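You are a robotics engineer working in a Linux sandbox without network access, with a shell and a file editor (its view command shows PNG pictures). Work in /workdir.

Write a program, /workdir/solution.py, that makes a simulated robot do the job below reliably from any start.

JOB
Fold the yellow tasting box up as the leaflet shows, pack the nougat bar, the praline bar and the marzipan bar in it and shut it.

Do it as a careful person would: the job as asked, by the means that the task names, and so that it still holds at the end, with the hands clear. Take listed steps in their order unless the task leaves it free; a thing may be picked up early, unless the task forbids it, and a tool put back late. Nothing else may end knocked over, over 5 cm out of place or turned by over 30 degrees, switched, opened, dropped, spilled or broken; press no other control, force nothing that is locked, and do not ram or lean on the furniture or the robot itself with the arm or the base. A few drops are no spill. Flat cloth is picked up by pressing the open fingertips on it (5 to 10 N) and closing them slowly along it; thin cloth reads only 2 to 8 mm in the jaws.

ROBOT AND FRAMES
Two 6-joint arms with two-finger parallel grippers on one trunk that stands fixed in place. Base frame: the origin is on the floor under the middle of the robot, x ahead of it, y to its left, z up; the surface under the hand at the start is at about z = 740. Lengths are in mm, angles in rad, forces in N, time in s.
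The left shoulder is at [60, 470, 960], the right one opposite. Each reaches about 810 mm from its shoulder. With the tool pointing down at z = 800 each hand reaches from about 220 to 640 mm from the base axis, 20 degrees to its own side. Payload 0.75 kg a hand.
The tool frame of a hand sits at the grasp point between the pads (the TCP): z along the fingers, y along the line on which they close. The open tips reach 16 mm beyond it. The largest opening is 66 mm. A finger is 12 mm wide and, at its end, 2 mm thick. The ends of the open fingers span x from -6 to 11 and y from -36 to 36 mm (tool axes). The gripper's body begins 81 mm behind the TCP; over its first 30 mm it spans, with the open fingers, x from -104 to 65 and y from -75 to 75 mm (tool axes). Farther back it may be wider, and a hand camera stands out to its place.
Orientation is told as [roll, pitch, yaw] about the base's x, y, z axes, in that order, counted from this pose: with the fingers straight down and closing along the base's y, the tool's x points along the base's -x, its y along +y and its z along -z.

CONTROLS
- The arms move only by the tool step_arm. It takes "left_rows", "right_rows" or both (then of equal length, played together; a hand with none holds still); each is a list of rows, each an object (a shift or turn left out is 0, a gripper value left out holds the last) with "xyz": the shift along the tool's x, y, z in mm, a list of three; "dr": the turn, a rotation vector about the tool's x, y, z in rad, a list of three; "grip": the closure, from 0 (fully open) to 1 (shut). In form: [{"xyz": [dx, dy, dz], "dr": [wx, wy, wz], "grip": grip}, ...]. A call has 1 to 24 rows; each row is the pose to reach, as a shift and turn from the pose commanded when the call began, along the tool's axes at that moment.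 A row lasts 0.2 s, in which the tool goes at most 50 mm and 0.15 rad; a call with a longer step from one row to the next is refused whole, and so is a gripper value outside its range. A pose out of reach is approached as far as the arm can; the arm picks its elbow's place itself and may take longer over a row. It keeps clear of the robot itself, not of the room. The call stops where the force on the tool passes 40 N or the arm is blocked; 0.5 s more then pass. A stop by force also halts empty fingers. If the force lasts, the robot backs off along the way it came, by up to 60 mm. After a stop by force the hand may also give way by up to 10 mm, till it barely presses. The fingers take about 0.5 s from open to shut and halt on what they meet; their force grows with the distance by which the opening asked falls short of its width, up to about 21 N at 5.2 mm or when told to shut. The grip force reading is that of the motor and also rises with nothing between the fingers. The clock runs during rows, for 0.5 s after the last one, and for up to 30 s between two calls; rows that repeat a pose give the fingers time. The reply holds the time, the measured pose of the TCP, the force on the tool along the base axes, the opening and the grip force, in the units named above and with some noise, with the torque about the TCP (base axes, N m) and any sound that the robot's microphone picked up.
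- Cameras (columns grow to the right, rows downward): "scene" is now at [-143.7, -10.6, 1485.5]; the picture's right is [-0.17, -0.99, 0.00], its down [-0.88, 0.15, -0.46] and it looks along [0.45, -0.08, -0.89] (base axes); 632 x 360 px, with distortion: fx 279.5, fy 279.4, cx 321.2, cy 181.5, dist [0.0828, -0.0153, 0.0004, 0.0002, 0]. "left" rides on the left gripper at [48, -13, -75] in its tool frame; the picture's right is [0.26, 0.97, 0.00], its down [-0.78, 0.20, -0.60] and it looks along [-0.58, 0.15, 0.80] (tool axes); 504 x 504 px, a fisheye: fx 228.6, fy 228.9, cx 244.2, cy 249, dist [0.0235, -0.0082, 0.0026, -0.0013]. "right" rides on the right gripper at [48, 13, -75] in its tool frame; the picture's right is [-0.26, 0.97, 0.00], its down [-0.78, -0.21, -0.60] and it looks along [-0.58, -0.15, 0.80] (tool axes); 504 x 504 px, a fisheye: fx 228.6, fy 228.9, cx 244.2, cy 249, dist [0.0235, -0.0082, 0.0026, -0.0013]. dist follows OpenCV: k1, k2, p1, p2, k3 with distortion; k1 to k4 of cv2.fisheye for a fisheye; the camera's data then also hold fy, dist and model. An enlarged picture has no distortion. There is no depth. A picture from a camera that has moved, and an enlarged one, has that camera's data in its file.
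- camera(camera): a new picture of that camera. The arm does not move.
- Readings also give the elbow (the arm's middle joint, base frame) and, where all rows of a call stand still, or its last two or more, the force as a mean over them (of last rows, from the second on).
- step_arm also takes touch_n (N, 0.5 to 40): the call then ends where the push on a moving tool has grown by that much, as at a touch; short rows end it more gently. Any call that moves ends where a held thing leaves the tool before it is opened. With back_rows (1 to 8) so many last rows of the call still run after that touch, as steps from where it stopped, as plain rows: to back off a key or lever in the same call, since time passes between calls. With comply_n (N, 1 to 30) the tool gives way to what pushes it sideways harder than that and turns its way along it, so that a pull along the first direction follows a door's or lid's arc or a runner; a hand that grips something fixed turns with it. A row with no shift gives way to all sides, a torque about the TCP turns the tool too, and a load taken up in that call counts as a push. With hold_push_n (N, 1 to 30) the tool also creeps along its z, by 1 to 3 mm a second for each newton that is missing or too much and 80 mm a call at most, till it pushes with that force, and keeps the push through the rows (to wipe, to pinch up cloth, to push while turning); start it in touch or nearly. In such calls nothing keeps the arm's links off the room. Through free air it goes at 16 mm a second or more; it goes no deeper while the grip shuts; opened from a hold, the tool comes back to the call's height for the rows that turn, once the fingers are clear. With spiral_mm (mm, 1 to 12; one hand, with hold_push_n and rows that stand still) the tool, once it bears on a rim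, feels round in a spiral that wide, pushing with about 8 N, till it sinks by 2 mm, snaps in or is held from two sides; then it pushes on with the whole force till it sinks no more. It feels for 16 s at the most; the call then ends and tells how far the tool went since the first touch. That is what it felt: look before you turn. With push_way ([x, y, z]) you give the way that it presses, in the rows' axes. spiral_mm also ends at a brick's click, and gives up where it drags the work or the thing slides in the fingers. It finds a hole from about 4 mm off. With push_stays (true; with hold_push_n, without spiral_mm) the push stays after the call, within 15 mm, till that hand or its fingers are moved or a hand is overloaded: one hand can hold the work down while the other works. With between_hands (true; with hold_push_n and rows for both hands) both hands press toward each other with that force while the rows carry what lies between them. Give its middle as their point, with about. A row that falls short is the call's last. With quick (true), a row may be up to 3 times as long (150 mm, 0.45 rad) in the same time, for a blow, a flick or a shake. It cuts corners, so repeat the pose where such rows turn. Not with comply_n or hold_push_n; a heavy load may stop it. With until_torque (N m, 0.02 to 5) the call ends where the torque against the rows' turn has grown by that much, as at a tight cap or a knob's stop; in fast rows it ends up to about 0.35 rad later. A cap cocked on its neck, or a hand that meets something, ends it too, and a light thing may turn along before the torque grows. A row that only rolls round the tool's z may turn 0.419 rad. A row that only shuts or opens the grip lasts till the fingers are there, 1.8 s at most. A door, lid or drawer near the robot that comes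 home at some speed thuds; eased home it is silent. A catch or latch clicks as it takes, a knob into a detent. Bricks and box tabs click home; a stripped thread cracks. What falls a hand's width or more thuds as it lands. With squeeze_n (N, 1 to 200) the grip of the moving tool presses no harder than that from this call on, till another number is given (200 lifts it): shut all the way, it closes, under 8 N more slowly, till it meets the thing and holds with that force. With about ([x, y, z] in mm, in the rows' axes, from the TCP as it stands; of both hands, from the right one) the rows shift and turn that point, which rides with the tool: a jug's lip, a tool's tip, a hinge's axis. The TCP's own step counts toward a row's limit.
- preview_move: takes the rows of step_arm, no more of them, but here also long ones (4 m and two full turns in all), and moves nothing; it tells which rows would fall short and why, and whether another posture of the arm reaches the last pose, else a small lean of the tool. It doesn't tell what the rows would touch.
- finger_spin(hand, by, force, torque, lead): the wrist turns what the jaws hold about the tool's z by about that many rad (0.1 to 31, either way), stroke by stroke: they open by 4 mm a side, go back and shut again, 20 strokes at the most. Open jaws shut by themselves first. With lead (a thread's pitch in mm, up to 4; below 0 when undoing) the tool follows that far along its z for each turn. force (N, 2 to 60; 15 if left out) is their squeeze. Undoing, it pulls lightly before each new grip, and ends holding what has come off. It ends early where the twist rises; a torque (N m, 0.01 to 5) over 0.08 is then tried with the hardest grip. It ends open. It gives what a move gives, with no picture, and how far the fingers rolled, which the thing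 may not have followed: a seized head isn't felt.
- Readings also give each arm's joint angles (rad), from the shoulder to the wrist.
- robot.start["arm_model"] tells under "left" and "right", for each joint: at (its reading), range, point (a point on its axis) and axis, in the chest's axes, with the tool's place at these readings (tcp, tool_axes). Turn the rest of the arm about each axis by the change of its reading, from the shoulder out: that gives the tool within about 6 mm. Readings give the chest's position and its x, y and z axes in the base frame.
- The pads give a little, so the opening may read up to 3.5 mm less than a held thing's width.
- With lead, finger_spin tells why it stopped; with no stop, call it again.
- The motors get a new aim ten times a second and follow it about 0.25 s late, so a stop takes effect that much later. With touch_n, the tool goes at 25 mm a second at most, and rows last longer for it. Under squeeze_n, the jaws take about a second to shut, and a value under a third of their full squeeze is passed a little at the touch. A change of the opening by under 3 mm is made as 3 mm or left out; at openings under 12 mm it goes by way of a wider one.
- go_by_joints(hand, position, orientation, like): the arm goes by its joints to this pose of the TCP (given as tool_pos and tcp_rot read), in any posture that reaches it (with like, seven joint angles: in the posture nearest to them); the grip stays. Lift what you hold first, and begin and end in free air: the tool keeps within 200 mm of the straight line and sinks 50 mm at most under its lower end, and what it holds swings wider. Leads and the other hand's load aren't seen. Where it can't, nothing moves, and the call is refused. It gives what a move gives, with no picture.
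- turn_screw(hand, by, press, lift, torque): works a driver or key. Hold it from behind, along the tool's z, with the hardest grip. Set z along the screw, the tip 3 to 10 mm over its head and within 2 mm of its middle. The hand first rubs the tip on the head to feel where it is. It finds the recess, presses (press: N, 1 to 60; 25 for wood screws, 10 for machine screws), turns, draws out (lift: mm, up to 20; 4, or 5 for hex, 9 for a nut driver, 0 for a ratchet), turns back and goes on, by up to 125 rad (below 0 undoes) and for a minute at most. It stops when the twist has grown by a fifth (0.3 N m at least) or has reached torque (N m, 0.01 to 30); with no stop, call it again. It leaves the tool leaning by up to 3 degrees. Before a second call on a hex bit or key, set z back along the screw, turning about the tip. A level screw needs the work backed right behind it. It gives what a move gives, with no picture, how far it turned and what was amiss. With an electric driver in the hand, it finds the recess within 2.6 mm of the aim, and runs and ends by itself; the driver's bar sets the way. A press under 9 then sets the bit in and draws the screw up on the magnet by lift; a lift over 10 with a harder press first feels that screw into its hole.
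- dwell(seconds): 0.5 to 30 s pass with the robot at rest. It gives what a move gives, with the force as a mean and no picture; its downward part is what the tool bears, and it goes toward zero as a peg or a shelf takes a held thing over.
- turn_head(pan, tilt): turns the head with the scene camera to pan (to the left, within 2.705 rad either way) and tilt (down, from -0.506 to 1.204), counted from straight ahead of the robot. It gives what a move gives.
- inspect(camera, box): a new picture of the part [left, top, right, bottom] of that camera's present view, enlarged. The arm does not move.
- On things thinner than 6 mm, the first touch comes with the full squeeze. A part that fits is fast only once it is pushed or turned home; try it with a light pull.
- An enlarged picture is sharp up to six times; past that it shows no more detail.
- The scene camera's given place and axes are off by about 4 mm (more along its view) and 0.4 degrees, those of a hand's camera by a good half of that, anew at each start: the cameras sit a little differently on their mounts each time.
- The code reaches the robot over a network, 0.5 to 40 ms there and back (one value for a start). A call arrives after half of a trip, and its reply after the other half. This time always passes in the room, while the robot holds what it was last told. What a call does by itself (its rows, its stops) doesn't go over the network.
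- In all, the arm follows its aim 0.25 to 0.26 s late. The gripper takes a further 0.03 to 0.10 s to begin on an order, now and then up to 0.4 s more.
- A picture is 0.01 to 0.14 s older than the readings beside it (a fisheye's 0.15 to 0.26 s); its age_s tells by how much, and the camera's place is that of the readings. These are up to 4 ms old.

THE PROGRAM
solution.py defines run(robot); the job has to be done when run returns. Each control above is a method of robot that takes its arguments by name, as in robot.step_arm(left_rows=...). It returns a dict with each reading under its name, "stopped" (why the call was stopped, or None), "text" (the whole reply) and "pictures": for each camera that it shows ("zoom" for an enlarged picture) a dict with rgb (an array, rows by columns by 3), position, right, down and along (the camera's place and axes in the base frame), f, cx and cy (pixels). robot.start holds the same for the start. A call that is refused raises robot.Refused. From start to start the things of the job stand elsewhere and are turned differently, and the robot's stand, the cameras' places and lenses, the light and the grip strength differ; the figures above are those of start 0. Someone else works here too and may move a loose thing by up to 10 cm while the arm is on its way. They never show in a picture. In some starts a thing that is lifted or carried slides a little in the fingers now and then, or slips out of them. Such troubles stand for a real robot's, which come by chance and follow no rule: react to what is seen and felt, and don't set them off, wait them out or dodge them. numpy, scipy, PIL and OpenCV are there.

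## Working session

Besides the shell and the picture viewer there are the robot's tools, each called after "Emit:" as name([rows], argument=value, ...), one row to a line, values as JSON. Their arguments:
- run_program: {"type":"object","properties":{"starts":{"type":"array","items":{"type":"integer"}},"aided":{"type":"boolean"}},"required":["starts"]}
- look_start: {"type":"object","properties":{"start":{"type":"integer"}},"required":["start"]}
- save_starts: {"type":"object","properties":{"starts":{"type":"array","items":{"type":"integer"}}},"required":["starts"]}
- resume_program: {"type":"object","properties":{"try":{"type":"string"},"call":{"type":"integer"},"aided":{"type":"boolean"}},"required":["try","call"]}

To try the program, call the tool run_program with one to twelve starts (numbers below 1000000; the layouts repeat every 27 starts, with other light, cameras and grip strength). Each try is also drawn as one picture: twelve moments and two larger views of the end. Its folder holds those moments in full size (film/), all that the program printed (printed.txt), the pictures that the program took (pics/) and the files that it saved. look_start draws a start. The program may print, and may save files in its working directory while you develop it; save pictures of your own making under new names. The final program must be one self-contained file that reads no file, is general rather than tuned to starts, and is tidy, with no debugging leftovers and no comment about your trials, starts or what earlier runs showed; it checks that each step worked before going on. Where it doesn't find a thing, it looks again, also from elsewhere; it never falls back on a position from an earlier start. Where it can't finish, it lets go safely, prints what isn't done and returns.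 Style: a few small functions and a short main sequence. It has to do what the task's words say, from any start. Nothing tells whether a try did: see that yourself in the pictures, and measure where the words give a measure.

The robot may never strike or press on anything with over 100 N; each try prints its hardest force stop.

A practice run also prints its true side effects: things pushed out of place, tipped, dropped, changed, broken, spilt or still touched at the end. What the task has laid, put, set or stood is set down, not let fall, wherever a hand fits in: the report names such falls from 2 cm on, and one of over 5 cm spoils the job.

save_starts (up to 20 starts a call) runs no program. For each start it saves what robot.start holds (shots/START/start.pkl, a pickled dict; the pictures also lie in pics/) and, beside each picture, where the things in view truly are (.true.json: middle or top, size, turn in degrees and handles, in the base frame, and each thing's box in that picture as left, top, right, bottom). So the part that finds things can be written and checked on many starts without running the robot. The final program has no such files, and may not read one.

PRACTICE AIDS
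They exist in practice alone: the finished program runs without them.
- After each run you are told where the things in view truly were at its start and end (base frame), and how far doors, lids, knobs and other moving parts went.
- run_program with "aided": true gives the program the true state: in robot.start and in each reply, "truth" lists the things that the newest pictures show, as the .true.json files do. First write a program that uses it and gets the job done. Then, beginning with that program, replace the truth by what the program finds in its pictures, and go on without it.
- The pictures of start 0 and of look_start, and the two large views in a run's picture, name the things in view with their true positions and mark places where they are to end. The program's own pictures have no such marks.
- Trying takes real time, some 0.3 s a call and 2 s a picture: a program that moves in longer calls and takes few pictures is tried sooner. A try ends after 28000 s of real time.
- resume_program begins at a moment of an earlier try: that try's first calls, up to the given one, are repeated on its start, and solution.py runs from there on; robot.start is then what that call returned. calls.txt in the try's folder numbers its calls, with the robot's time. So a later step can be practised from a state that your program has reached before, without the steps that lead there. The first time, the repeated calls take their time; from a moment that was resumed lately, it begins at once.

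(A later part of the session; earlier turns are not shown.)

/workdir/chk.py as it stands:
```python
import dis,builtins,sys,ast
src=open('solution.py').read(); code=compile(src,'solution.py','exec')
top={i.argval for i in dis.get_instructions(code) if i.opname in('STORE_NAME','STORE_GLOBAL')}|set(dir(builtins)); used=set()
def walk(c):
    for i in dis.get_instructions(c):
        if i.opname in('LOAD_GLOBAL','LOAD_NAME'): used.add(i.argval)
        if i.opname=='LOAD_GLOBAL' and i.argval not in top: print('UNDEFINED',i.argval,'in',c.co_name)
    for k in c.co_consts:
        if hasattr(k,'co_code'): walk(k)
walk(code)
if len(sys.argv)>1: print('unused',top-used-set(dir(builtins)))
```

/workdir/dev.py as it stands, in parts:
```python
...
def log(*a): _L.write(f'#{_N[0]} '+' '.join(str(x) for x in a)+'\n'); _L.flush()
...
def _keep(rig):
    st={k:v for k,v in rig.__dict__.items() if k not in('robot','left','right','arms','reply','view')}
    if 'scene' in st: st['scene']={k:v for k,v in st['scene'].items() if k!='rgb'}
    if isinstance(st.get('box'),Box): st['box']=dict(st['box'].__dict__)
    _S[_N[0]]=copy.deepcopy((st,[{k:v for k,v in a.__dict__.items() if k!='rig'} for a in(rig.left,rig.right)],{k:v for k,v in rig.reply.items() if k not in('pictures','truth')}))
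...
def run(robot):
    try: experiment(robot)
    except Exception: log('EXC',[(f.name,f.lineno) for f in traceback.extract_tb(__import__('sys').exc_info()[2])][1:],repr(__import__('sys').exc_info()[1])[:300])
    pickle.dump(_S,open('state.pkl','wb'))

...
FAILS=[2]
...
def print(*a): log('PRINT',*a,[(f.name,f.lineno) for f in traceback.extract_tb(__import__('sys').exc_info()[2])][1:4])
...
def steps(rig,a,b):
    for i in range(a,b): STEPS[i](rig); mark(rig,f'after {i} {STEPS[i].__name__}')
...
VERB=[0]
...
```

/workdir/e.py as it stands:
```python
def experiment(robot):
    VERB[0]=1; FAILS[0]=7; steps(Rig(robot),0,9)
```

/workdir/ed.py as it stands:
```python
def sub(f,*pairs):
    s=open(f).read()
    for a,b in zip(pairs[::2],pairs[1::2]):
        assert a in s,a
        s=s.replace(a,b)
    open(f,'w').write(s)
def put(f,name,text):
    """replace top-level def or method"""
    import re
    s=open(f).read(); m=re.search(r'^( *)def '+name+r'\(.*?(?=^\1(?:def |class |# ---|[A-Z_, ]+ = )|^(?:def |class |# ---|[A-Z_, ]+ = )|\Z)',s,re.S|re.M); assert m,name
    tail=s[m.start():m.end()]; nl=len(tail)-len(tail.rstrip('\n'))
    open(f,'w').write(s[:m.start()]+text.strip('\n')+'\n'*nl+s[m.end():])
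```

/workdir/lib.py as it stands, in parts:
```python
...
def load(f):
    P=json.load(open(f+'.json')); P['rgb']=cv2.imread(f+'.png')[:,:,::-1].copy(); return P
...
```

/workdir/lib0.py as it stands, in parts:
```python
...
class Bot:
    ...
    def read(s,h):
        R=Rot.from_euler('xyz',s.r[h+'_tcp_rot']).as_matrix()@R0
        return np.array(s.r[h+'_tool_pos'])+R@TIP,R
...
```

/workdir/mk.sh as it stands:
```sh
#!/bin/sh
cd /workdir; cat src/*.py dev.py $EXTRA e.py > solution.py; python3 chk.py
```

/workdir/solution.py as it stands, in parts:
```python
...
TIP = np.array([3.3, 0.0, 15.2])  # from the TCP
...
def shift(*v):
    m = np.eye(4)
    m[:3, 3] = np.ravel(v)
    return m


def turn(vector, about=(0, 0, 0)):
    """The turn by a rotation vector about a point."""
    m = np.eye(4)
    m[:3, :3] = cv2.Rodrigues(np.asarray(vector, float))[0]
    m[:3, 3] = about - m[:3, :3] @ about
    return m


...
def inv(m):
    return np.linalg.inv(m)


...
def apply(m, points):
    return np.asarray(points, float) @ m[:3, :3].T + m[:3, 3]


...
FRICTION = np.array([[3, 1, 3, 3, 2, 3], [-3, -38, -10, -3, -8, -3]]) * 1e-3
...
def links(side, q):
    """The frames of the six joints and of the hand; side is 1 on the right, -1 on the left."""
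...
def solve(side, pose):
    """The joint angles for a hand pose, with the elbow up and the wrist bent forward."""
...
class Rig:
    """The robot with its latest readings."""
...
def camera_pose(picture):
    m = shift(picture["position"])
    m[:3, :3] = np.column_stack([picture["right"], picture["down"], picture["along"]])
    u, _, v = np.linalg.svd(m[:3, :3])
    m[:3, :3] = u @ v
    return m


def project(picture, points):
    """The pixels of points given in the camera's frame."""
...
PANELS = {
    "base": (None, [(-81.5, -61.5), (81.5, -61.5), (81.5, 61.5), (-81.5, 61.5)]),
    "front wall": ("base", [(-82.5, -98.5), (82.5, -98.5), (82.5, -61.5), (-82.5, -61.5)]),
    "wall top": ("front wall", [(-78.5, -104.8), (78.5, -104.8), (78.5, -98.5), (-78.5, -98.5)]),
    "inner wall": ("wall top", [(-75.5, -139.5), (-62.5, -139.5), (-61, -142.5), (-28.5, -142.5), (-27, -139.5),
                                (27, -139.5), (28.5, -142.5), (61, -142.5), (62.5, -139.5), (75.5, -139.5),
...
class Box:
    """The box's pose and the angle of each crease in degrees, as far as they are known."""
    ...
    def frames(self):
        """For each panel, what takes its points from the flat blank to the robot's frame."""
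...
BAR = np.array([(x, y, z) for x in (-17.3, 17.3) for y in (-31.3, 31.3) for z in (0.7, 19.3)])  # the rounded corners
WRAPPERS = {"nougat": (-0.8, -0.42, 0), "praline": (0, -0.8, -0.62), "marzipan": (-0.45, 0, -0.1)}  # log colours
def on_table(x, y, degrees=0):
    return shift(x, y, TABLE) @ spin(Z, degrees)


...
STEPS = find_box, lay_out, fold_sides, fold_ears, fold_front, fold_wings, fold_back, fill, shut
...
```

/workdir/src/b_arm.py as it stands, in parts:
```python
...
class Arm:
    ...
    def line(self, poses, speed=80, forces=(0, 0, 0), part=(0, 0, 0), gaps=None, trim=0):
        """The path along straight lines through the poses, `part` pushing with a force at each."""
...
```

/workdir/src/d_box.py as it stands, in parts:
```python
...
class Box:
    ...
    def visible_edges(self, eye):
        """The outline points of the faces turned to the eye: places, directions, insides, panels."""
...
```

Emit:
run_program(starts=[0,1,2,3,5,6], aided=true)

```text
start 0: the program ran to its end; ended at 1 s after 1 calls; force stops 0; side effects: none; picture: runs/089_start0/film.png
truly, at the start (base frame, mm): yellow tasting box middle [451.0, 51.0, 741.0], turned -165.0 degrees; nougat bar middle [348.0, -268.0, 750.0], turned -109.0 degrees; yellow tasting box inside top [451.0, 49.0, 743.0], turned -165.0 degrees; praline bar middle [462.0, -299.0, 750.0], turned -160.0 degrees; marzipan bar middle [493.0, 418.0, 750.0], turned -143.0 degrees; yellow tasting box inner wall middle [418.0, 170.0, 741.0], turned to 0.0 degrees (shut 90.0, open 0.0); yellow tasting box wall top middle [424.0, 149.0, 741.0], turned to -0.0 degrees (shut 90.0, open 0.0); yellow tasting box front wall middle [429.0, 128.0, 741.0], turned to -0.0 degrees (shut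 90.0, open 0.0); yellow tasting box right back ear middle [375.0, -52.0, 741.0], turned to 0.0 degrees (shut 90.0, open 0.0); yellow tasting box right lid wing middle [405.0, -125.0, 741.0], turned to 0.0 degrees (shut 90.0, open 0.0); yellow tasting box right front ear middle [333.0, 102.0, 741.0], turned to -0.0 degrees (shut 90.0, open 0.0); yellow tasting box right side middle [354.0, 24.0, 741.0], turned to 0.0 degrees (shut 90.0, open 0.0); yellow tasting box left front ear middle [526.0, 155.0, 741.0], turned to 0.0 degrees (shut 90.0, open 0.0); yellow tasting box lid middle [492.0, -99.0, 741.0], turned to -0.0 degrees (shut 90.0, open 0.0); yellow tasting box back wall middle [472.0, -27.0, 741.0], turned to -0.0 degrees (shut 90.0, open 0.0); yellow tasting box lid flap middle [510.0, -167.0, 741.0], turned to 0.0 degrees (shut 90.0, open 0.0)
truly, at the end (base frame, mm): yellow tasting box middle [451.0, 51.0, 741.0], turned -165.0 degrees; nougat bar middle [348.0, -268.0, 750.0], turned -109.0 degrees; yellow tasting box inside top [451.0, 49.0, 743.0], turned -165.0 degrees; praline bar middle [462.0, -299.0, 750.0], turned -160.0 degrees; marzipan bar middle [493.0, 418.0, 750.0], turned -143.0 degrees; yellow tasting box inner wall middle [418.0, 170.0, 741.0], turned to 0.0 degrees (shut 90.0, open 0.0); yellow tasting box wall top middle [424.0, 149.0, 741.0], turned to -0.0 degrees (shut 90.0, open 0.0); yellow tasting box front wall middle [429.0, 128.0, 741.0], turned to -0.0 degrees (shut 90.0, open 0.0); yellow tasting box right back ear middle [375.0, -52.0, 741.0], turned to 0.0 degrees (shut 90.0, open 0.0); yellow tasting box right lid wing middle [405.0, -125.0, 741.0], turned to 0.0 degrees (shut 90.0, open 0.0); yellow tasting box right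 front ear middle [333.0, 102.0, 741.0], turned to -0.0 degrees (shut 90.0, open 0.0); yellow tasting box right side middle [354.0, 24.0, 741.0], turned to 0.0 degrees (shut 90.0, open 0.0); yellow tasting box left front ear middle [526.0, 155.0, 741.0], turned to 0.0 degrees (shut 90.0, open 0.0); yellow tasting box lid middle [492.0, -99.0, 741.0], turned to -0.0 degrees (shut 90.0, open 0.0); yellow tasting box back wall middle [472.0, -27.0, 741.0], turned to -0.0 degrees (shut 90.0, open 0.0); yellow tasting box lid flap middle [510.0, -167.0, 741.0], turned to 0.0 degrees (shut 90.0, open 0.0)
truly, parts that move: yellow tasting box inner wall turns from 90 (shut) to 0 (open) degrees: 0 at the start, 0 to 0 on the way, 0 at the end; yellow tasting box wall top turns from 90 (shut) to 0 (open) degrees: -0 at the start, -0 to -0 on the way, -0 at the end; yellow tasting box front wall turns from 90 (shut) to 0 (open) degrees: -0 at the start, -0 to -0 on the way, -0 at the end; yellow tasting box right back ear turns from 90 (shut) to 0 (open) degrees: 0 at the start, 0 to 0 on the way, 0 at the end; yellow tasting box right lid wing turns from 90 (shut) to 0 (open) degrees: 0 at the start, 0 to 0 on the way, 0 at the end; yellow tasting box right front ear turns from 90 (shut) to 0 (open) degrees: -0 at the start, -0 to -0 on the way, -0 at the end; yellow tasting box right side turns from 90 (shut) to 0 (open) degrees: 0 at the start, 0 to 0 on the way, 0 at the end; yellow tasting box left front ear turns from 90 (shut) to 0 (open) degrees: 0 at the start, 0 to 0 on the way, 0 at the end

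start 1: the program ran to its end; ended at 1 s after 1 calls; force stops 0; side effects: none; picture: runs/089_start1/film.png
truly, at the start (base frame, mm): yellow tasting box middle [389.0, 81.0, 741.0], turned 157.0 degrees; nougat bar middle [358.0, -293.0, 750.0], turned 175.0 degrees; yellow tasting box inside top [389.0, 79.0, 743.0], turned 157.0 degrees; praline bar middle [468.0, -255.0, 750.0], turned -18.0 degrees; marzipan bar middle [407.0, 327.0, 750.0], turned 24.0 degrees; yellow tasting box right front ear middle [329.0, 194.0, 741.0], turned to 0.0 degrees (shut 90.0, open 0.0); yellow tasting box right side middle [297.0, 119.0, 741.0], turned to 0.0 degrees (shut 90.0, open 0.0); yellow tasting box lid flap middle [302.0, -128.0, 741.0], turned to 0.0 degrees (shut 90.0, open 0.0); yellow tasting box front wall middle [420.0, 155.0, 741.0], turned to -0.0 degrees (shut 90.0, open 0.0); yellow tasting box wall top middle [429.0, 175.0, 741.0], turned to -0.0 degrees (shut 90.0, open 0.0); yellow tasting box lid middle [329.0, -63.0, 741.0], turned to -0.0 degrees (shut 90.0, open 0.0); yellow tasting box right lid wing middle [245.0, -30.0, 741.0], turned to 0.0 degrees (shut 90.0, open 0.0); yellow tasting box inner wall middle [437.0, 195.0, 741.0], turned to 0.0 degrees (shut 90.0, open 0.0); yellow tasting box right back ear middle [266.0, 46.0, 741.0], turned to 0.0 degrees (shut 90.0, open 0.0); yellow tasting box back wall middle [358.0, 7.0, 741.0], turned to -0.0 degrees (shut 90.0, open 0.0); yellow tasting box left lid wing middle [411.0, -100.0, 741.0], turned to 0.0 degrees (shut 90.0, open 0.0)
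truly, at the end (base frame, mm): yellow tasting box middle [389.0, 81.0, 741.0], turned 157.0 degrees; nougat bar middle [358.0, -293.0, 750.0], turned 175.0 degrees; yellow tasting box inside top [389.0, 79.0, 743.0], turned 157.0 degrees; praline bar middle [468.0, -255.0, 750.0], turned -18.0 degrees; marzipan bar middle [407.0, 327.0, 750.0], turned 24.0 degrees; yellow tasting box right front ear middle [329.0, 194.0, 741.0], turned to 0.0 degrees (shut 90.0, open 0.0); yellow tasting box right side middle [297.0, 119.0, 741.0], turned to 0.0 degrees (shut 90.0, open 0.0); yellow tasting box lid flap middle [302.0, -128.0, 741.0], turned to 0.0 degrees (shut 90.0, open 0.0); yellow tasting box front wall middle [420.0, 155.0, 741.0], turned to -0.0 degrees (shut 90.0, open 0.0); yellow tasting box wall top middle [429.0, 175.0, 741.0], turned to -0.0 degrees (shut 90.0, open 0.0); yellow tasting box lid middle [329.0, -63.0, 741.0], turned to -0.0 degrees (shut 90.0, open 0.0); yellow tasting box right lid wing middle [245.0, -30.0, 741.0], turned to 0.0 degrees (shut 90.0, open 0.0); yellow tasting box inner wall middle [437.0, 195.0, 741.0], turned to 0.0 degrees (shut 90.0, open 0.0); yellow tasting box right back ear middle [266.0, 46.0, 741.0], turned to 0.0 degrees (shut 90.0, open 0.0); yellow tasting box back wall middle [358.0, 7.0, 741.0], turned to -0.0 degrees (shut 90.0, open 0.0); yellow tasting box left lid wing middle [411.0, -100.0, 741.0], turned to 0.0 degrees (shut 90.0, open 0.0)
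truly, parts that move: yellow tasting box right front ear turns from 90 (shut) to 0 (open) degrees: 0 at the start, 0 to 0 on the way, 0 at the end; yellow tasting box right side turns from 90 (shut) to 0 (open) degrees: 0 at the start, 0 to 0 on the way, 0 at the end; yellow tasting box lid flap turns from 90 (shut) to 0 (open) degrees: 0 at the start, 0 to 0 on the way, 0 at the end; yellow tasting box front wall turns from 90 (shut) to 0 (open) degrees: -0 at the start, -0 to -0 on the way, -0 at the end; yellow tasting box wall top turns from 90 (shut) to 0 (open) degrees: -0 at the start, -0 to -0 on the way, -0 at the end; yellow tasting box lid turns from 90 (shut) to 0 (open) degrees: -0 at the start, -0 to -0 on the way, -0 at the end; yellow tasting box right lid wing turns from 90 (shut) to 0 (open) degrees: 0 at the start, 0 to 0 on the way, 0 at the end; yellow tasting box inner wall turns from 90 (shut) to 0 (open) degrees: 0 at the start, 0 to 0 on the way, 0 at the end

start 2: the program ran to its end; ended at 1 s after 1 calls; force stops 0; side effects: none; picture: runs/089_start2/film.png
truly, at the start (base frame, mm): yellow tasting box middle [435.0, 21.0, 741.0], turned -26.0 degrees; nougat bar middle [412.0, -315.0, 750.0], turned -68.0 degrees; yellow tasting box inside top [436.0, 23.0, 743.0], turned -26.0 degrees; praline bar middle [576.0, -255.0, 750.0], turned 72.0 degrees; marzipan bar middle [358.0, 284.0, 750.0], turned -5.0 degrees; yellow tasting box left side middle [345.0, 65.0, 741.0], turned to 0.0 degrees (shut 90.0, open 0.0); yellow tasting box inner wall middle [381.0, -90.0, 741.0], turned to 0.0 degrees (shut 90.0, open 0.0); yellow tasting box left back ear middle [380.0, 136.0, 741.0], turned to 0.0 degrees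 (shut 90.0, open 0.0); yellow tasting box left front ear middle [310.0, -8.0, 741.0], turned to 0.0 degrees (shut 90.0, open 0.0); yellow tasting box wall top middle [391.0, -71.0, 741.0], turned to -0.0 degrees (shut 90.0, open 0.0); yellow tasting box front wall middle [400.0, -51.0, 741.0], turned to -0.0 degrees (shut 90.0, open 0.0); yellow tasting box left lid wing middle [423.0, 203.0, 741.0], turned to 0.0 degrees (shut 90.0, open 0.0); yellow tasting box right front ear middle [490.0, -95.0, 741.0], turned to -0.0 degrees (shut 90.0, open 0.0); yellow tasting box back wall middle [470.0, 94.0, 741.0], turned to -0.0 degrees (shut 90.0, open 0.0); yellow tasting box lid middle [503.0, 161.0, 741.0], turned to -0.0 degrees (shut 90.0, open 0.0); yellow tasting box right side middle [526.0, -22.0, 741.0], turned to 0.0 degrees (shut 90.0, open 0.0)
truly, at the end (base frame, mm): yellow tasting box middle [435.0, 21.0, 741.0], turned -26.0 degrees; nougat bar middle [412.0, -315.0, 750.0], turned -68.0 degrees; yellow tasting box inside top [436.0, 23.0, 743.0], turned -26.0 degrees; praline bar middle [576.0, -255.0, 750.0], turned 72.0 degrees; marzipan bar middle [358.0, 284.0, 750.0], turned -5.0 degrees; yellow tasting box left side middle [345.0, 65.0, 741.0], turned to 0.0 degrees (shut 90.0, open 0.0); yellow tasting box inner wall middle [381.0, -90.0, 741.0], turned to 0.0 degrees (shut 90.0, open 0.0); yellow tasting box left back ear middle [380.0, 136.0, 741.0], turned to 0.0 degrees (shut 90.0, open 0.0); yellow tasting box left front ear middle [310.0, -8.0, 741.0], turned to 0.0 degrees (shut 90.0, open 0.0); yellow tasting box wall top middle [391.0, -71.0, 741.0], turned to -0.0 degrees (shut 90.0, open 0.0); yellow tasting box front wall middle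 [400.0, -51.0, 741.0], turned to -0.0 degrees (shut 90.0, open 0.0); yellow tasting box left lid wing middle [423.0, 203.0, 741.0], turned to 0.0 degrees (shut 90.0, open 0.0); yellow tasting box right front ear middle [490.0, -95.0, 741.0], turned to -0.0 degrees (shut 90.0, open 0.0); yellow tasting box back wall middle [470.0, 94.0, 741.0], turned to -0.0 degrees (shut 90.0, open 0.0); yellow tasting box lid middle [503.0, 161.0, 741.0], turned to -0.0 degrees (shut 90.0, open 0.0); yellow tasting box right side middle [526.0, -22.0, 741.0], turned to 0.0 degrees (shut 90.0, open 0.0)
truly, parts that move: yellow tasting box left side turns from 90 (shut) to 0 (open) degrees: 0 at the start, 0 to 0 on the way, 0 at the end; yellow tasting box inner wall turns from 90 (shut) to 0 (open) degrees: 0 at the start, 0 to 0 on the way, 0 at the end; yellow tasting box left back ear turns from 90 (shut) to 0 (open) degrees: 0 at the start, 0 to 0 on the way, 0 at the end; yellow tasting box left front ear turns from 90 (shut) to 0 (open) degrees: 0 at the start, 0 to 0 on the way, 0 at the end; yellow tasting box wall top turns from 90 (shut) to 0 (open) degrees: -0 at the start, -0 to -0 on the way, -0 at the end; yellow tasting box front wall turns from 90 (shut) to 0 (open) degrees: -0 at the start, -0 to -0 on the way, -0 at the end; yellow tasting box left lid wing turns from 90 (shut) to 0 (open) degrees: 0 at the start, 0 to 0 on the way, 0 at the end; yellow tasting box right front ear turns from 90 (shut) to 0 (open) degrees: -0 at the start, -0 to -0 on the way, -0 at the end

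start 3: the program ran to its end; ended at 1 s after 1 calls; force stops 0; side effects: none; picture: runs/089_start3/film.png
truly, at the start (base frame, mm): yellow tasting box middle [481.0, -63.0, 741.0], turned 8.0 degrees; nougat bar middle [437.0, -302.0, 750.0], turned -175.0 degrees; yellow tasting box inside top [481.0, -62.0, 743.0], turned 8.0 degrees; praline bar middle [579.0, -334.0, 750.0], turned 95.0 degrees; marzipan bar middle [396.0, 315.0, 750.0], turned -136.0 degrees; yellow tasting box inner wall middle [499.0, -186.0, 741.0], turned to 0.0 degrees (shut 90.0, open 0.0); yellow tasting box wall top middle [496.0, -165.0, 741.0], turned to -0.0 degrees (shut 90.0, open 0.0); yellow tasting box left front ear middle [394.0, -158.0, 741.0], turned to 0.0 degrees (shut 90.0, open 0.0); yellow tasting box front wall middle [493.0, -143.0, 741.0], turned to -0.0 degrees (shut 90.0, open 0.0); yellow tasting box left lid wing middle [369.0, 80.0, 741.0], turned to 0.0 degrees (shut 90.0, open 0.0); yellow tasting box left back ear middle [371.0, 1.0, 741.0], turned to 0.0 degrees (shut 90.0, open 0.0); yellow tasting box right front ear middle [591.0, -129.0, 741.0], turned to 0.0 degrees (shut 90.0, open 0.0); yellow tasting box lid middle [459.0, 90.0, 741.0], turned to -0.0 degrees (shut 90.0, open 0.0); yellow tasting box lid flap middle [449.0, 160.0, 741.0], turned to 0.0 degrees (shut 90.0, open 0.0); yellow tasting box left side middle [382.0, -78.0, 741.0], turned to 0.0 degrees (shut 90.0, open 0.0); yellow tasting box back wall middle [470.0, 16.0, 741.0], turned to -0.0 degrees (shut 90.0, open 0.0)
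truly, at the end (base frame, mm): yellow tasting box middle [481.0, -63.0, 741.0], turned 8.0 degrees; nougat bar middle [437.0, -302.0, 750.0], turned -175.0 degrees; yellow tasting box inside top [481.0, -62.0, 743.0], turned 8.0 degrees; praline bar middle [579.0, -334.0, 750.0], turned 95.0 degrees; marzipan bar middle [396.0, 315.0, 750.0], turned -136.0 degrees; yellow tasting box inner wall middle [499.0, -186.0, 741.0], turned to 0.0 degrees (shut 90.0, open 0.0); yellow tasting box wall top middle [496.0, -165.0, 741.0], turned to -0.0 degrees (shut 90.0, open 0.0); yellow tasting box left front ear middle [394.0, -158.0, 741.0], turned to 0.0 degrees (shut 90.0, open 0.0); yellow tasting box front wall middle [493.0, -143.0, 741.0], turned to -0.0 degrees (shut 90.0, open 0.0); yellow tasting box left lid wing middle [369.0, 80.0, 741.0], turned to 0.0 degrees (shut 90.0, open 0.0); yellow tasting box left back ear middle [371.0, 1.0, 741.0], turned to 0.0 degrees (shut 90.0, open 0.0); yellow tasting box right front ear middle [591.0, -129.0, 741.0], turned to 0.0 degrees (shut 90.0, open 0.0); yellow tasting box lid middle [459.0, 90.0, 741.0], turned to -0.0 degrees (shut 90.0, open 0.0); yellow tasting box lid flap middle [449.0, 160.0, 741.0], turned to 0.0 degrees (shut 90.0, open 0.0); yellow tasting box left side middle [382.0, -78.0, 741.0], turned to 0.0 degrees (shut 90.0, open 0.0); yellow tasting box back wall middle [470.0, 16.0, 741.0], turned to -0.0 degrees (shut 90.0, open 0.0)
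truly, parts that move: yellow tasting box inner wall turns from 90 (shut) to 0 (open) degrees: 0 at the start, 0 to 0 on the way, 0 at the end; yellow tasting box wall top turns from 90 (shut) to 0 (open) degrees: -0 at the start, -0 to -0 on the way, -0 at the end; yellow tasting box left front ear turns from 90 (shut) to 0 (open) degrees: 0 at the start, 0 to 0 on the way, 0 at the end; yellow tasting box front wall turns from 90 (shut) to 0 (open) degrees: -0 at the start, -0 to -0 on the way, -0 at the end; yellow tasting box left lid wing turns from 90 (shut) to 0 (open) degrees: 0 at the start, 0 to 0 on the way, 0 at the end; yellow tasting box left back ear turns from 90 (shut) to 0 (open) degrees: 0 at the start, 0 to 0 on the way, 0 at the end; yellow tasting box right front ear turns from 90 (shut) to 0 (open) degrees: 0 at the start, 0 to 0 on the way, 0 at the end; yellow tasting box lid turns from 90 (shut) to 0 (open) degrees: -0 at the start, -0 to -0 on the way, -0 at the end

start 5: the program ran to its end; ended at 1 s after 1 calls; force stops 0; side effects: none; picture: runs/089_start5/film.png
truly, at the start (base frame, mm): yellow tasting box middle [354.0, -98.0, 741.0], turned 24.0 degrees; nougat bar middle [424.0, -410.0, 750.0], turned -77.0 degrees; yellow tasting box inside top [354.0, -97.0, 743.0], turned 24.0 degrees; praline bar middle [564.0, -250.0, 750.0], turned 142.0 degrees; marzipan bar middle [345.0, 330.0, 750.0], turned -23.0 degrees; yellow tasting box left front ear middle [296.0, -213.0, 741.0], turned to 0.0 degrees (shut 90.0, open 0.0); yellow tasting box inner wall middle [405.0, -211.0, 741.0], turned to 0.0 degrees (shut 90.0, open 0.0); yellow tasting box wall top middle [396.0, -192.0, 741.0], turned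 to -0.0 degrees (shut 90.0, open 0.0); yellow tasting box front wall middle [387.0, -172.0, 741.0], turned to -0.0 degrees (shut 90.0, open 0.0); yellow tasting box right lid wing middle [372.0, 83.0, 741.0], turned to 0.0 degrees (shut 90.0, open 0.0); yellow tasting box lid middle [291.0, 43.0, 741.0], turned to -0.0 degrees (shut 90.0, open 0.0); yellow tasting box right back ear middle [413.0, 15.0, 741.0], turned to 0.0 degrees (shut 90.0, open 0.0); yellow tasting box back wall middle [321.0, -25.0, 741.0], turned to -0.0 degrees (shut 90.0, open 0.0); yellow tasting box lid flap middle [262.0, 108.0, 741.0], turned to 0.0 degrees (shut 90.0, open 0.0); yellow tasting box left side middle [263.0, -139.0, 741.0], turned to 0.0 degrees (shut 90.0, open 0.0); yellow tasting box right side middle [446.0, -57.0, 741.0], turned to 0.0 degrees (shut 90.0, open 0.0)
truly, at the end (base frame, mm): yellow tasting box middle [354.0, -98.0, 741.0], turned 24.0 degrees; nougat bar middle [424.0, -410.0, 750.0], turned -77.0 degrees; yellow tasting box inside top [354.0, -97.0, 743.0], turned 24.0 degrees; praline bar middle [564.0, -250.0, 750.0], turned 142.0 degrees; marzipan bar middle [345.0, 330.0, 750.0], turned -23.0 degrees; yellow tasting box left front ear middle [296.0, -213.0, 741.0], turned to 0.0 degrees (shut 90.0, open 0.0); yellow tasting box inner wall middle [405.0, -211.0, 741.0], turned to 0.0 degrees (shut 90.0, open 0.0); yellow tasting box wall top middle [396.0, -192.0, 741.0], turned to -0.0 degrees (shut 90.0, open 0.0); yellow tasting box front wall middle [387.0, -172.0, 741.0], turned to -0.0 degrees (shut 90.0, open 0.0); yellow tasting box right lid wing middle [372.0, 83.0, 741.0], turned to 0.0 degrees (shut 90.0, open 0.0); yellow tasting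 box lid middle [291.0, 43.0, 741.0], turned to -0.0 degrees (shut 90.0, open 0.0); yellow tasting box right back ear middle [413.0, 15.0, 741.0], turned to 0.0 degrees (shut 90.0, open 0.0); yellow tasting box back wall middle [321.0, -25.0, 741.0], turned to -0.0 degrees (shut 90.0, open 0.0); yellow tasting box lid flap middle [262.0, 108.0, 741.0], turned to 0.0 degrees (shut 90.0, open 0.0); yellow tasting box left side middle [263.0, -139.0, 741.0], turned to 0.0 degrees (shut 90.0, open 0.0); yellow tasting box right side middle [446.0, -57.0, 741.0], turned to 0.0 degrees (shut 90.0, open 0.0)
truly, parts that move: yellow tasting box left front ear turns from 90 (shut) to 0 (open) degrees: 0 at the start, 0 to 0 on the way, 0 at the end; yellow tasting box inner wall turns from 90 (shut) to 0 (open) degrees: 0 at the start, 0 to 0 on the way, 0 at the end; yellow tasting box wall top turns from 90 (shut) to 0 (open) degrees: -0 at the start, -0 to -0 on the way, -0 at the end; yellow tasting box front wall turns from 90 (shut) to 0 (open) degrees: -0 at the start, -0 to -0 on the way, -0 at the end; yellow tasting box right lid wing turns from 90 (shut) to 0 (open) degrees: 0 at the start, 0 to 0 on the way, 0 at the end; yellow tasting box lid turns from 90 (shut) to 0 (open) degrees: -0 at the start, -0 to -0 on the way, -0 at the end; yellow tasting box right back ear turns from 90 (shut) to 0 (open) degrees: 0 at the start, 0 to 0 on the way, 0 at the end; yellow tasting box back wall turns from 90 (shut) to 0 (open) degrees: -0 at the start, -0 to -0 on the way, -0 at the end

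start 6: the program ran to its end; ended at 1 s after 1 calls; force stops 0; side effects: none; picture: runs/089_start6/film.png
truly, at the start (base frame, mm): yellow tasting box middle [438.0, -33.0, 741.0], turned 10.0 degrees; nougat bar middle [528.0, -225.0, 750.0], turned 128.0 degrees; yellow tasting box inside top [438.0, -31.0, 743.0], turned 10.0 degrees; praline bar middle [471.0, -372.0, 750.0], turned -108.0 degrees; marzipan bar middle [472.0, 383.0, 750.0], turned 103.0 degrees; yellow tasting box left back ear middle [326.0, 29.0, 741.0], turned to 0.0 degrees (shut 90.0, open 0.0); yellow tasting box left lid wing middle [322.0, 107.0, 741.0], turned to 0.0 degrees (shut 90.0, open 0.0); yellow tasting box back wall middle [424.0, 46.0, 741.0], turned to -0.0 degrees (shut 90.0, open 0.0); yellow tasting box lid middle [412.0, 120.0, 741.0], turned to -0.0 degrees (shut 90.0, open 0.0); yellow tasting box left side middle [339.0, -50.0, 741.0], turned to 0.0 degrees (shut 90.0, open 0.0); yellow tasting box lid flap middle [400.0, 190.0, 741.0], turned to 0.0 degrees (shut 90.0, open 0.0); yellow tasting box right lid wing middle [500.0, 138.0, 741.0], turned to 0.0 degrees (shut 90.0, open 0.0); yellow tasting box left front ear middle [353.0, -129.0, 741.0], turned to 0.0 degrees (shut 90.0, open 0.0); yellow tasting box right back ear middle [523.0, 63.0, 741.0], turned to 0.0 degrees (shut 90.0, open 0.0); yellow tasting box inner wall middle [459.0, -155.0, 741.0], turned to 0.0 degrees (shut 90.0, open 0.0); yellow tasting box wall top middle [455.0, -133.0, 741.0], turned to -0.0 degrees (shut 90.0, open 0.0)
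truly, at the end (base frame, mm): yellow tasting box middle [438.0, -33.0, 741.0], turned 10.0 degrees; nougat bar middle [528.0, -225.0, 750.0], turned 128.0 degrees; yellow tasting box inside top [438.0, -31.0, 743.0], turned 10.0 degrees; praline bar middle [471.0, -372.0, 750.0], turned -108.0 degrees; marzipan bar middle [472.0, 383.0, 750.0], turned 103.0 degrees; yellow tasting box left back ear middle [326.0, 29.0, 741.0], turned to 0.0 degrees (shut 90.0, open 0.0); yellow tasting box left lid wing middle [322.0, 107.0, 741.0], turned to 0.0 degrees (shut 90.0, open 0.0); yellow tasting box back wall middle [424.0, 46.0, 741.0], turned to -0.0 degrees (shut 90.0, open 0.0); yellow tasting box lid middle [412.0, 120.0, 741.0], turned to -0.0 degrees (shut 90.0, open 0.0); yellow tasting box left side middle [339.0, -50.0, 741.0], turned to 0.0 degrees (shut 90.0, open 0.0); yellow tasting box lid flap middle [400.0, 190.0, 741.0], turned to 0.0 degrees (shut 90.0, open 0.0); yellow tasting box right lid wing middle [500.0, 138.0, 741.0], turned to 0.0 degrees (shut 90.0, open 0.0); yellow tasting box left front ear middle [353.0, -129.0, 741.0], turned to 0.0 degrees (shut 90.0, open 0.0); yellow tasting box right back ear middle [523.0, 63.0, 741.0], turned to 0.0 degrees (shut 90.0, open 0.0); yellow tasting box inner wall middle [459.0, -155.0, 741.0], turned to 0.0 degrees (shut 90.0, open 0.0); yellow tasting box wall top middle [455.0, -133.0, 741.0], turned to -0.0 degrees (shut 90.0, open 0.0)
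truly, parts that move: yellow tasting box left back ear turns from 90 (shut) to 0 (open) degrees: 0 at the start, 0 to 0 on the way, 0 at the end; yellow tasting box left lid wing turns from 90 (shut) to 0 (open) degrees: 0 at the start, 0 to 0 on the way, 0 at the end; yellow tasting box back wall turns from 90 (shut) to 0 (open) degrees: -0 at the start, -0 to -0 on the way, -0 at the end; yellow tasting box lid turns from 90 (shut) to 0 (open) degrees: -0 at the start, -0 to -0 on the way, -0 at the end; yellow tasting box left side turns from 90 (shut) to 0 (open) degrees: 0 at the start, 0 to 0 on the way, 0 at the end; yellow tasting box lid flap turns from 90 (shut) to 0 (open) degrees: 0 at the start, 0 to 0 on the way, 0 at the end; yellow tasting box right lid wing turns from 90 (shut) to 0 (open) degrees: 0 at the start, 0 to 0 on the way, 0 at the end; yellow tasting box left front ear turns from 90 (shut) to 0 (open) degrees: 0 at the start, 0 to 0 on the way, 0 at the end
```

```bash
cd /workdir && cat runs/089_start0/log.txt; python3 - <<'E'
import pickle
S=pickle.load(open('shots/0/start.pkl','rb')); print({k:(v if k not in('pictures','text','arm_model') else '..') for k,v in S.items()}); print({k:v for k,v in S['pictures']['scene'].items() if k!='rgb'})
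import json,glob; print(json.load(open(sorted(glob.glob('runs/088_start0/pics/*zoom*.json'))[1])))
E
```

```text
#1 EXC [('experiment', 1622), ('steps', 1575), ('find_box', 1295), ('park', 782), ('_p', 1619), ('play', 330), ('send', 319), ('_c', 1462), ('_keep', 1467)] AttributeError("'NoneType' object has no attribute 'items'")
{'stopped': None, 'text': '..', 'time_s': 0.0, 'left_tool_pos': [375.8, 183.5, 996.9], 'left_tcp_rot': [0.009, 0.009, -0.002], 'left_ft_force': [0.1, -0.2, -1.0], 'left_moment': [0.05, 0.04, 0.02], 'left_finger_gap': 66.0, 'left_finger_force': 0.1, 'left_joint angles': [0.737, 0.248, 0.0, 1.456, 0.0, 1.452, 0.733], 'left_elbow': [157.0, 382.1, 1236.1], 'right_tool_pos': [337.2, -107.3, 1000.2], 'right_tcp_rot': [-0.012, 0.009, 0.0], 'right_ft_force': [-0.2, -0.9, -0.5], 'right_moment': [-0.04, -0.02, 0.01], 'right_finger_gap': 66.0, 'right_finger_force': 0.0, 'right_joint angles': [0.918, 0.356, 0.0, 1.283, 0.0, 1.518, 0.918], 'right_elbow': [157.2, -343.0, 1219.9], 'chest position': [0.0, 0.1, 959.9], 'chest axes': [[1.0, -0.0002, 0.0], [0.0002, 1.0, 0.0], [0.0, 0.0, 1.0]], 'head pan, tilt': [-0.166, 1.093], 'pictures': '..', 'arm_model': '..'}
{'position': array([-143.7,  -10.6, 1485.5]), 'right': array([-0.165 , -0.9863,  0.    ]), 'down': array([-0.8756,  0.1465, -0.4603]), 'along': array([ 0.4539, -0.0759, -0.8878]), 'f': 279.5, 'cx': 321.2, 'cy': 181.5, 'fy': 279.4, 'dist': array([ 0.0828, -0.0153,  0.0004,  0.0002,  0.    ]), 'model': 'radial', 'age_s': 0.1}
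{'position': [-130.8, 0.0, 1498.9], 'right': [0.0004, -1.0, 0.0], 'down': [-0.7843, -0.0003, -0.6204], 'along': [0.6204, 0.0002, -0.7843], 'f': 942.2, 'cx': 317.9, 'cy': 192.3, 'age_s': 0.078}
```

```bash
cd /workdir && sed -i "s/if 'scene' in st: /if st.get('scene'): /" dev.py && cat > mock.py <<'E'
"""kinematic smoke test of solution.py: python3 mock.py [start]"""
import sys,os,pickle,copy,inspect,json,types
os.makedirs('/tmp/mock',exist_ok=True); src=open('/workdir/solution.py').read(); os.chdir('/tmp/mock')
exec(compile(src,'solution.py','exec'))
k=sys.argv[1] if len(sys.argv)>1 else '2'
RES=dict(fold_side=lambda l:{l['name']:82},pry_front=lambda l:{'wall top':20},start_back=lambda l:{'back wall':18},bend_on_lid=lambda l:{l['name']:l['top']*.58})
class Mock:
    class Refused(Exception): pass
    def __init__(s):
        s.start=pickle.load(open(f'/workdir/shots/{k}/start.pkl','rb')); s.r={a:b for a,b in s.start.items() if a!='pictures'}; s.r['text']=''
        s.cmd={}; s.mount={}; s.held=None; s.thick={}
        for n in 'left','right':
            s.cmd[n]=s.tcp(n); s.mount[n]=inv(s.cmd[n])@camera_pose(s.start['pictures'][n]); sd=1 if n=='right' else -1
            s.cmd[n]=links(sd,solve(sd,s.cmd[n]@shift(TIP))+FRICTION.mean(0))[-1]@shift(-TIP)
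        T=json.load(open(f'/workdir/shots/{k}/pics/000_scene.true.json')); T=T['things'] if isinstance(T,dict) else T
        s.bars={'nougat':on_table(412,-315,-68),'praline':on_table(576,-235,72),'marzipan':on_table(358,284,-5)}
        for t in T:
            if t['name']=='yellow tasting box': s.box=Box(on_table(*t['centre'][:2],t['yaw']))
            if t['name'].endswith('bar'): s.bars[t['name'].split()[0]]=on_table(*t['centre'][:2],t['yaw'])
        s.scene=dict(s.start['pictures']['scene'],position=np.array([-130.8,0,1498.9]),right=-Y,down=np.array([-.7843,0,-.6204]),along=np.array([.6204,0,-.7843]))
    def tcp(s,n):
        m=shift(s.r[n+'_tool_pos']); m[:3,:3]=Rotation.from_euler('xyz',s.r[n+'_tcp_rot']).as_matrix()*[-1,1,-1]; return m
    def stack(s): return {f.function:f.frame.f_locals for f in inspect.stack(0)}
    def go(s,n,m):
        s.cmd[n]=m; sd=1 if n=='right' else -1; m=links(sd,solve(sd,m@shift(TIP))-FRICTION.mean(0))[-1]; st=s.stack()
        if 'play' in st: a=getattr(st['play']['self'],n); m=links(sd,a.goal)[-1]
        m=m@shift(-TIP); s.r[n+'_tool_pos']=m[:3,3].tolist(); s.r[n+'_tcp_rot']=Rotation.from_matrix(m[:3,:3]*[-1,1,-1]).as_euler('xyz').tolist()
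    def step_arm(s,**kw):
        st=s.stack(); json.dumps(kw)
        for n in 'left','right':
            if n+'_rows' in kw:
                rows=kw[n+'_rows']; assert len(rows)<=24; r=rows[-1]; s.go(n,s.cmd[n]@shift(r['xyz'])@turn(r['dr'])); g=66*(1-r['grip'])
                if g>1: s.thick[n]=None
                elif s.thick.get(n) is None:
                    s.thick[n]=0 if 'approach' in st else next((v for f,v in dict(fold_ear=3,bend_inner_wall=3,roll_front=8,take_front=9,pick=35).items() if f in st),0)
                    if 'pick' in st: s.held=n,st['pick']['name'],inv(s.tcp(n))@s.bars[st['pick']['name']]
                s.r[n+'_finger_gap']=g if g>1 else s.thick[n]
                if s.held and s.held[0]==n:
                    s.bars[s.held[1]]=s.tcp(n)@s.held[2]
                    if g>1: s.held=None
        s.r['time_s']+=.5+.2*len(rows)
        for f in RES:
            if f in st: s.later=RES[f](st[f])
        if 'rig' in st.get('attempt',{}): s.rig=st['attempt']['rig']
        return dict(s.r,pictures={},text='heard: click, click' if 'lock_front' in st and 'press' in st and 'hold' not in st else '')
    def go_by_joints(s,hand,position,orientation,like):
        m=shift(position); m[:3,:3]=Rotation.from_euler('xyz',orientation).as_matrix()*[-1,1,-1]; s.go(hand,m); return s.dwell()
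    def dwell(s,**k): return dict(s.r,pictures={})
    turn_head=dwell
    def render(s,P):
        if getattr(s,'rig',None):
            s.box=copy.deepcopy(s.rig.box); s.rig=None
            if 'survey' in s.stack(): s.box.angles.update(s.__dict__.pop('later',{}))
        im=np.full(P['rgb'].shape,140,np.uint8); V=inv(camera_pose(P)); polys=[]
        for fr,(_,o) in zip(s.box.frames().values(),PANELS.values()):
            c=np.column_stack([o,np.full(len(o),1.5)]); p=apply(V@fr,np.linspace(c,np.roll(c,-1,0),8,endpoint=False,axis=1).reshape(-1,3))
            cv2.fillPoly(im,[np.int32(project(P,p)*16)],(190,160,30),cv2.LINE_8,4)
        for n,b in s.bars.items(): cv2.fillPoly(im,[cv2.convexHull(np.int32(project(P,apply(V@b,BAR))*16))],(150*np.exp(1.2*np.array(WRAPPERS[n]))).tolist(),cv2.LINE_8,4)
        return dict(P,rgb=im)
    def camera(s,camera):
        P=s.scene
        if camera!='scene': m=s.tcp(camera)@(shift(TIP)@s.stack()['hand_view']['arm'].mount); P=dict(s.start['pictures'][camera],position=m[:3,3],right=m[:3,0],down=m[:3,1],along=m[:3,2])
        return dict(text='',pictures={camera:s.render(P)})
    def inspect(s,camera,box):
        z=632/(box[2]-box[0]); P={a:b for a,b in s.scene.items() if a not in('dist','fy','model')}
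        return dict(text='',pictures={'zoom':s.render(dict(P,f=P['f']*z,cx=(P['cx']-box[0])*z,cy=(P['cy']-(box[1]+box[3])/2)*z+180))})
R=Mock()
if 'steps' in globals():
    def experiment(robot): VERB[0]=1; FAILS[0]=7; steps(Rig(robot),0,len(STEPS))
run(R)
if 'steps' in globals(): os.system("grep -E 'EXC|PRINT' log.txt | cut -c1-300 | head; grep MARK log.txt | tail -1")
E
./mk.sh; time python3 mock.py
```

```text
#196 EXC [('experiment', 69), ('steps', 1575), ('fold_ears', 1397), ('fold', 1354), ('persist', 1349)] Trouble('fold_ear has failed four times')
#115 MARK after 2 fold_sides t 127.10000000000007 real 4
real	0m8.860s
user	0m8.666s
sys	0m0.315s
```

```bash
cd /workdir && python3 - <<'E'
from ed import *
sub('mock.py',"        for n,b in s.bars.items(): cv2","""        pts,tn,ins,pn=s.box.visible_edges(P['position'])
        for a,t,i in zip(pts,tn,ins): cv2.line(im,*[tuple(int(v*16) for v in project(P,apply(V,a+(a-i)*.8+e*t))) for e in(-2,2)],(140,130,120),1,cv2.LINE_8,4)
        for n,b in s.bars.items(): cv2""")
E
time python3 mock.py
```

```text
#506 MARK after 8 shut t 733.0000000000001 real 28
real	0m29.390s
user	0m28.897s
sys	0m0.435s
```

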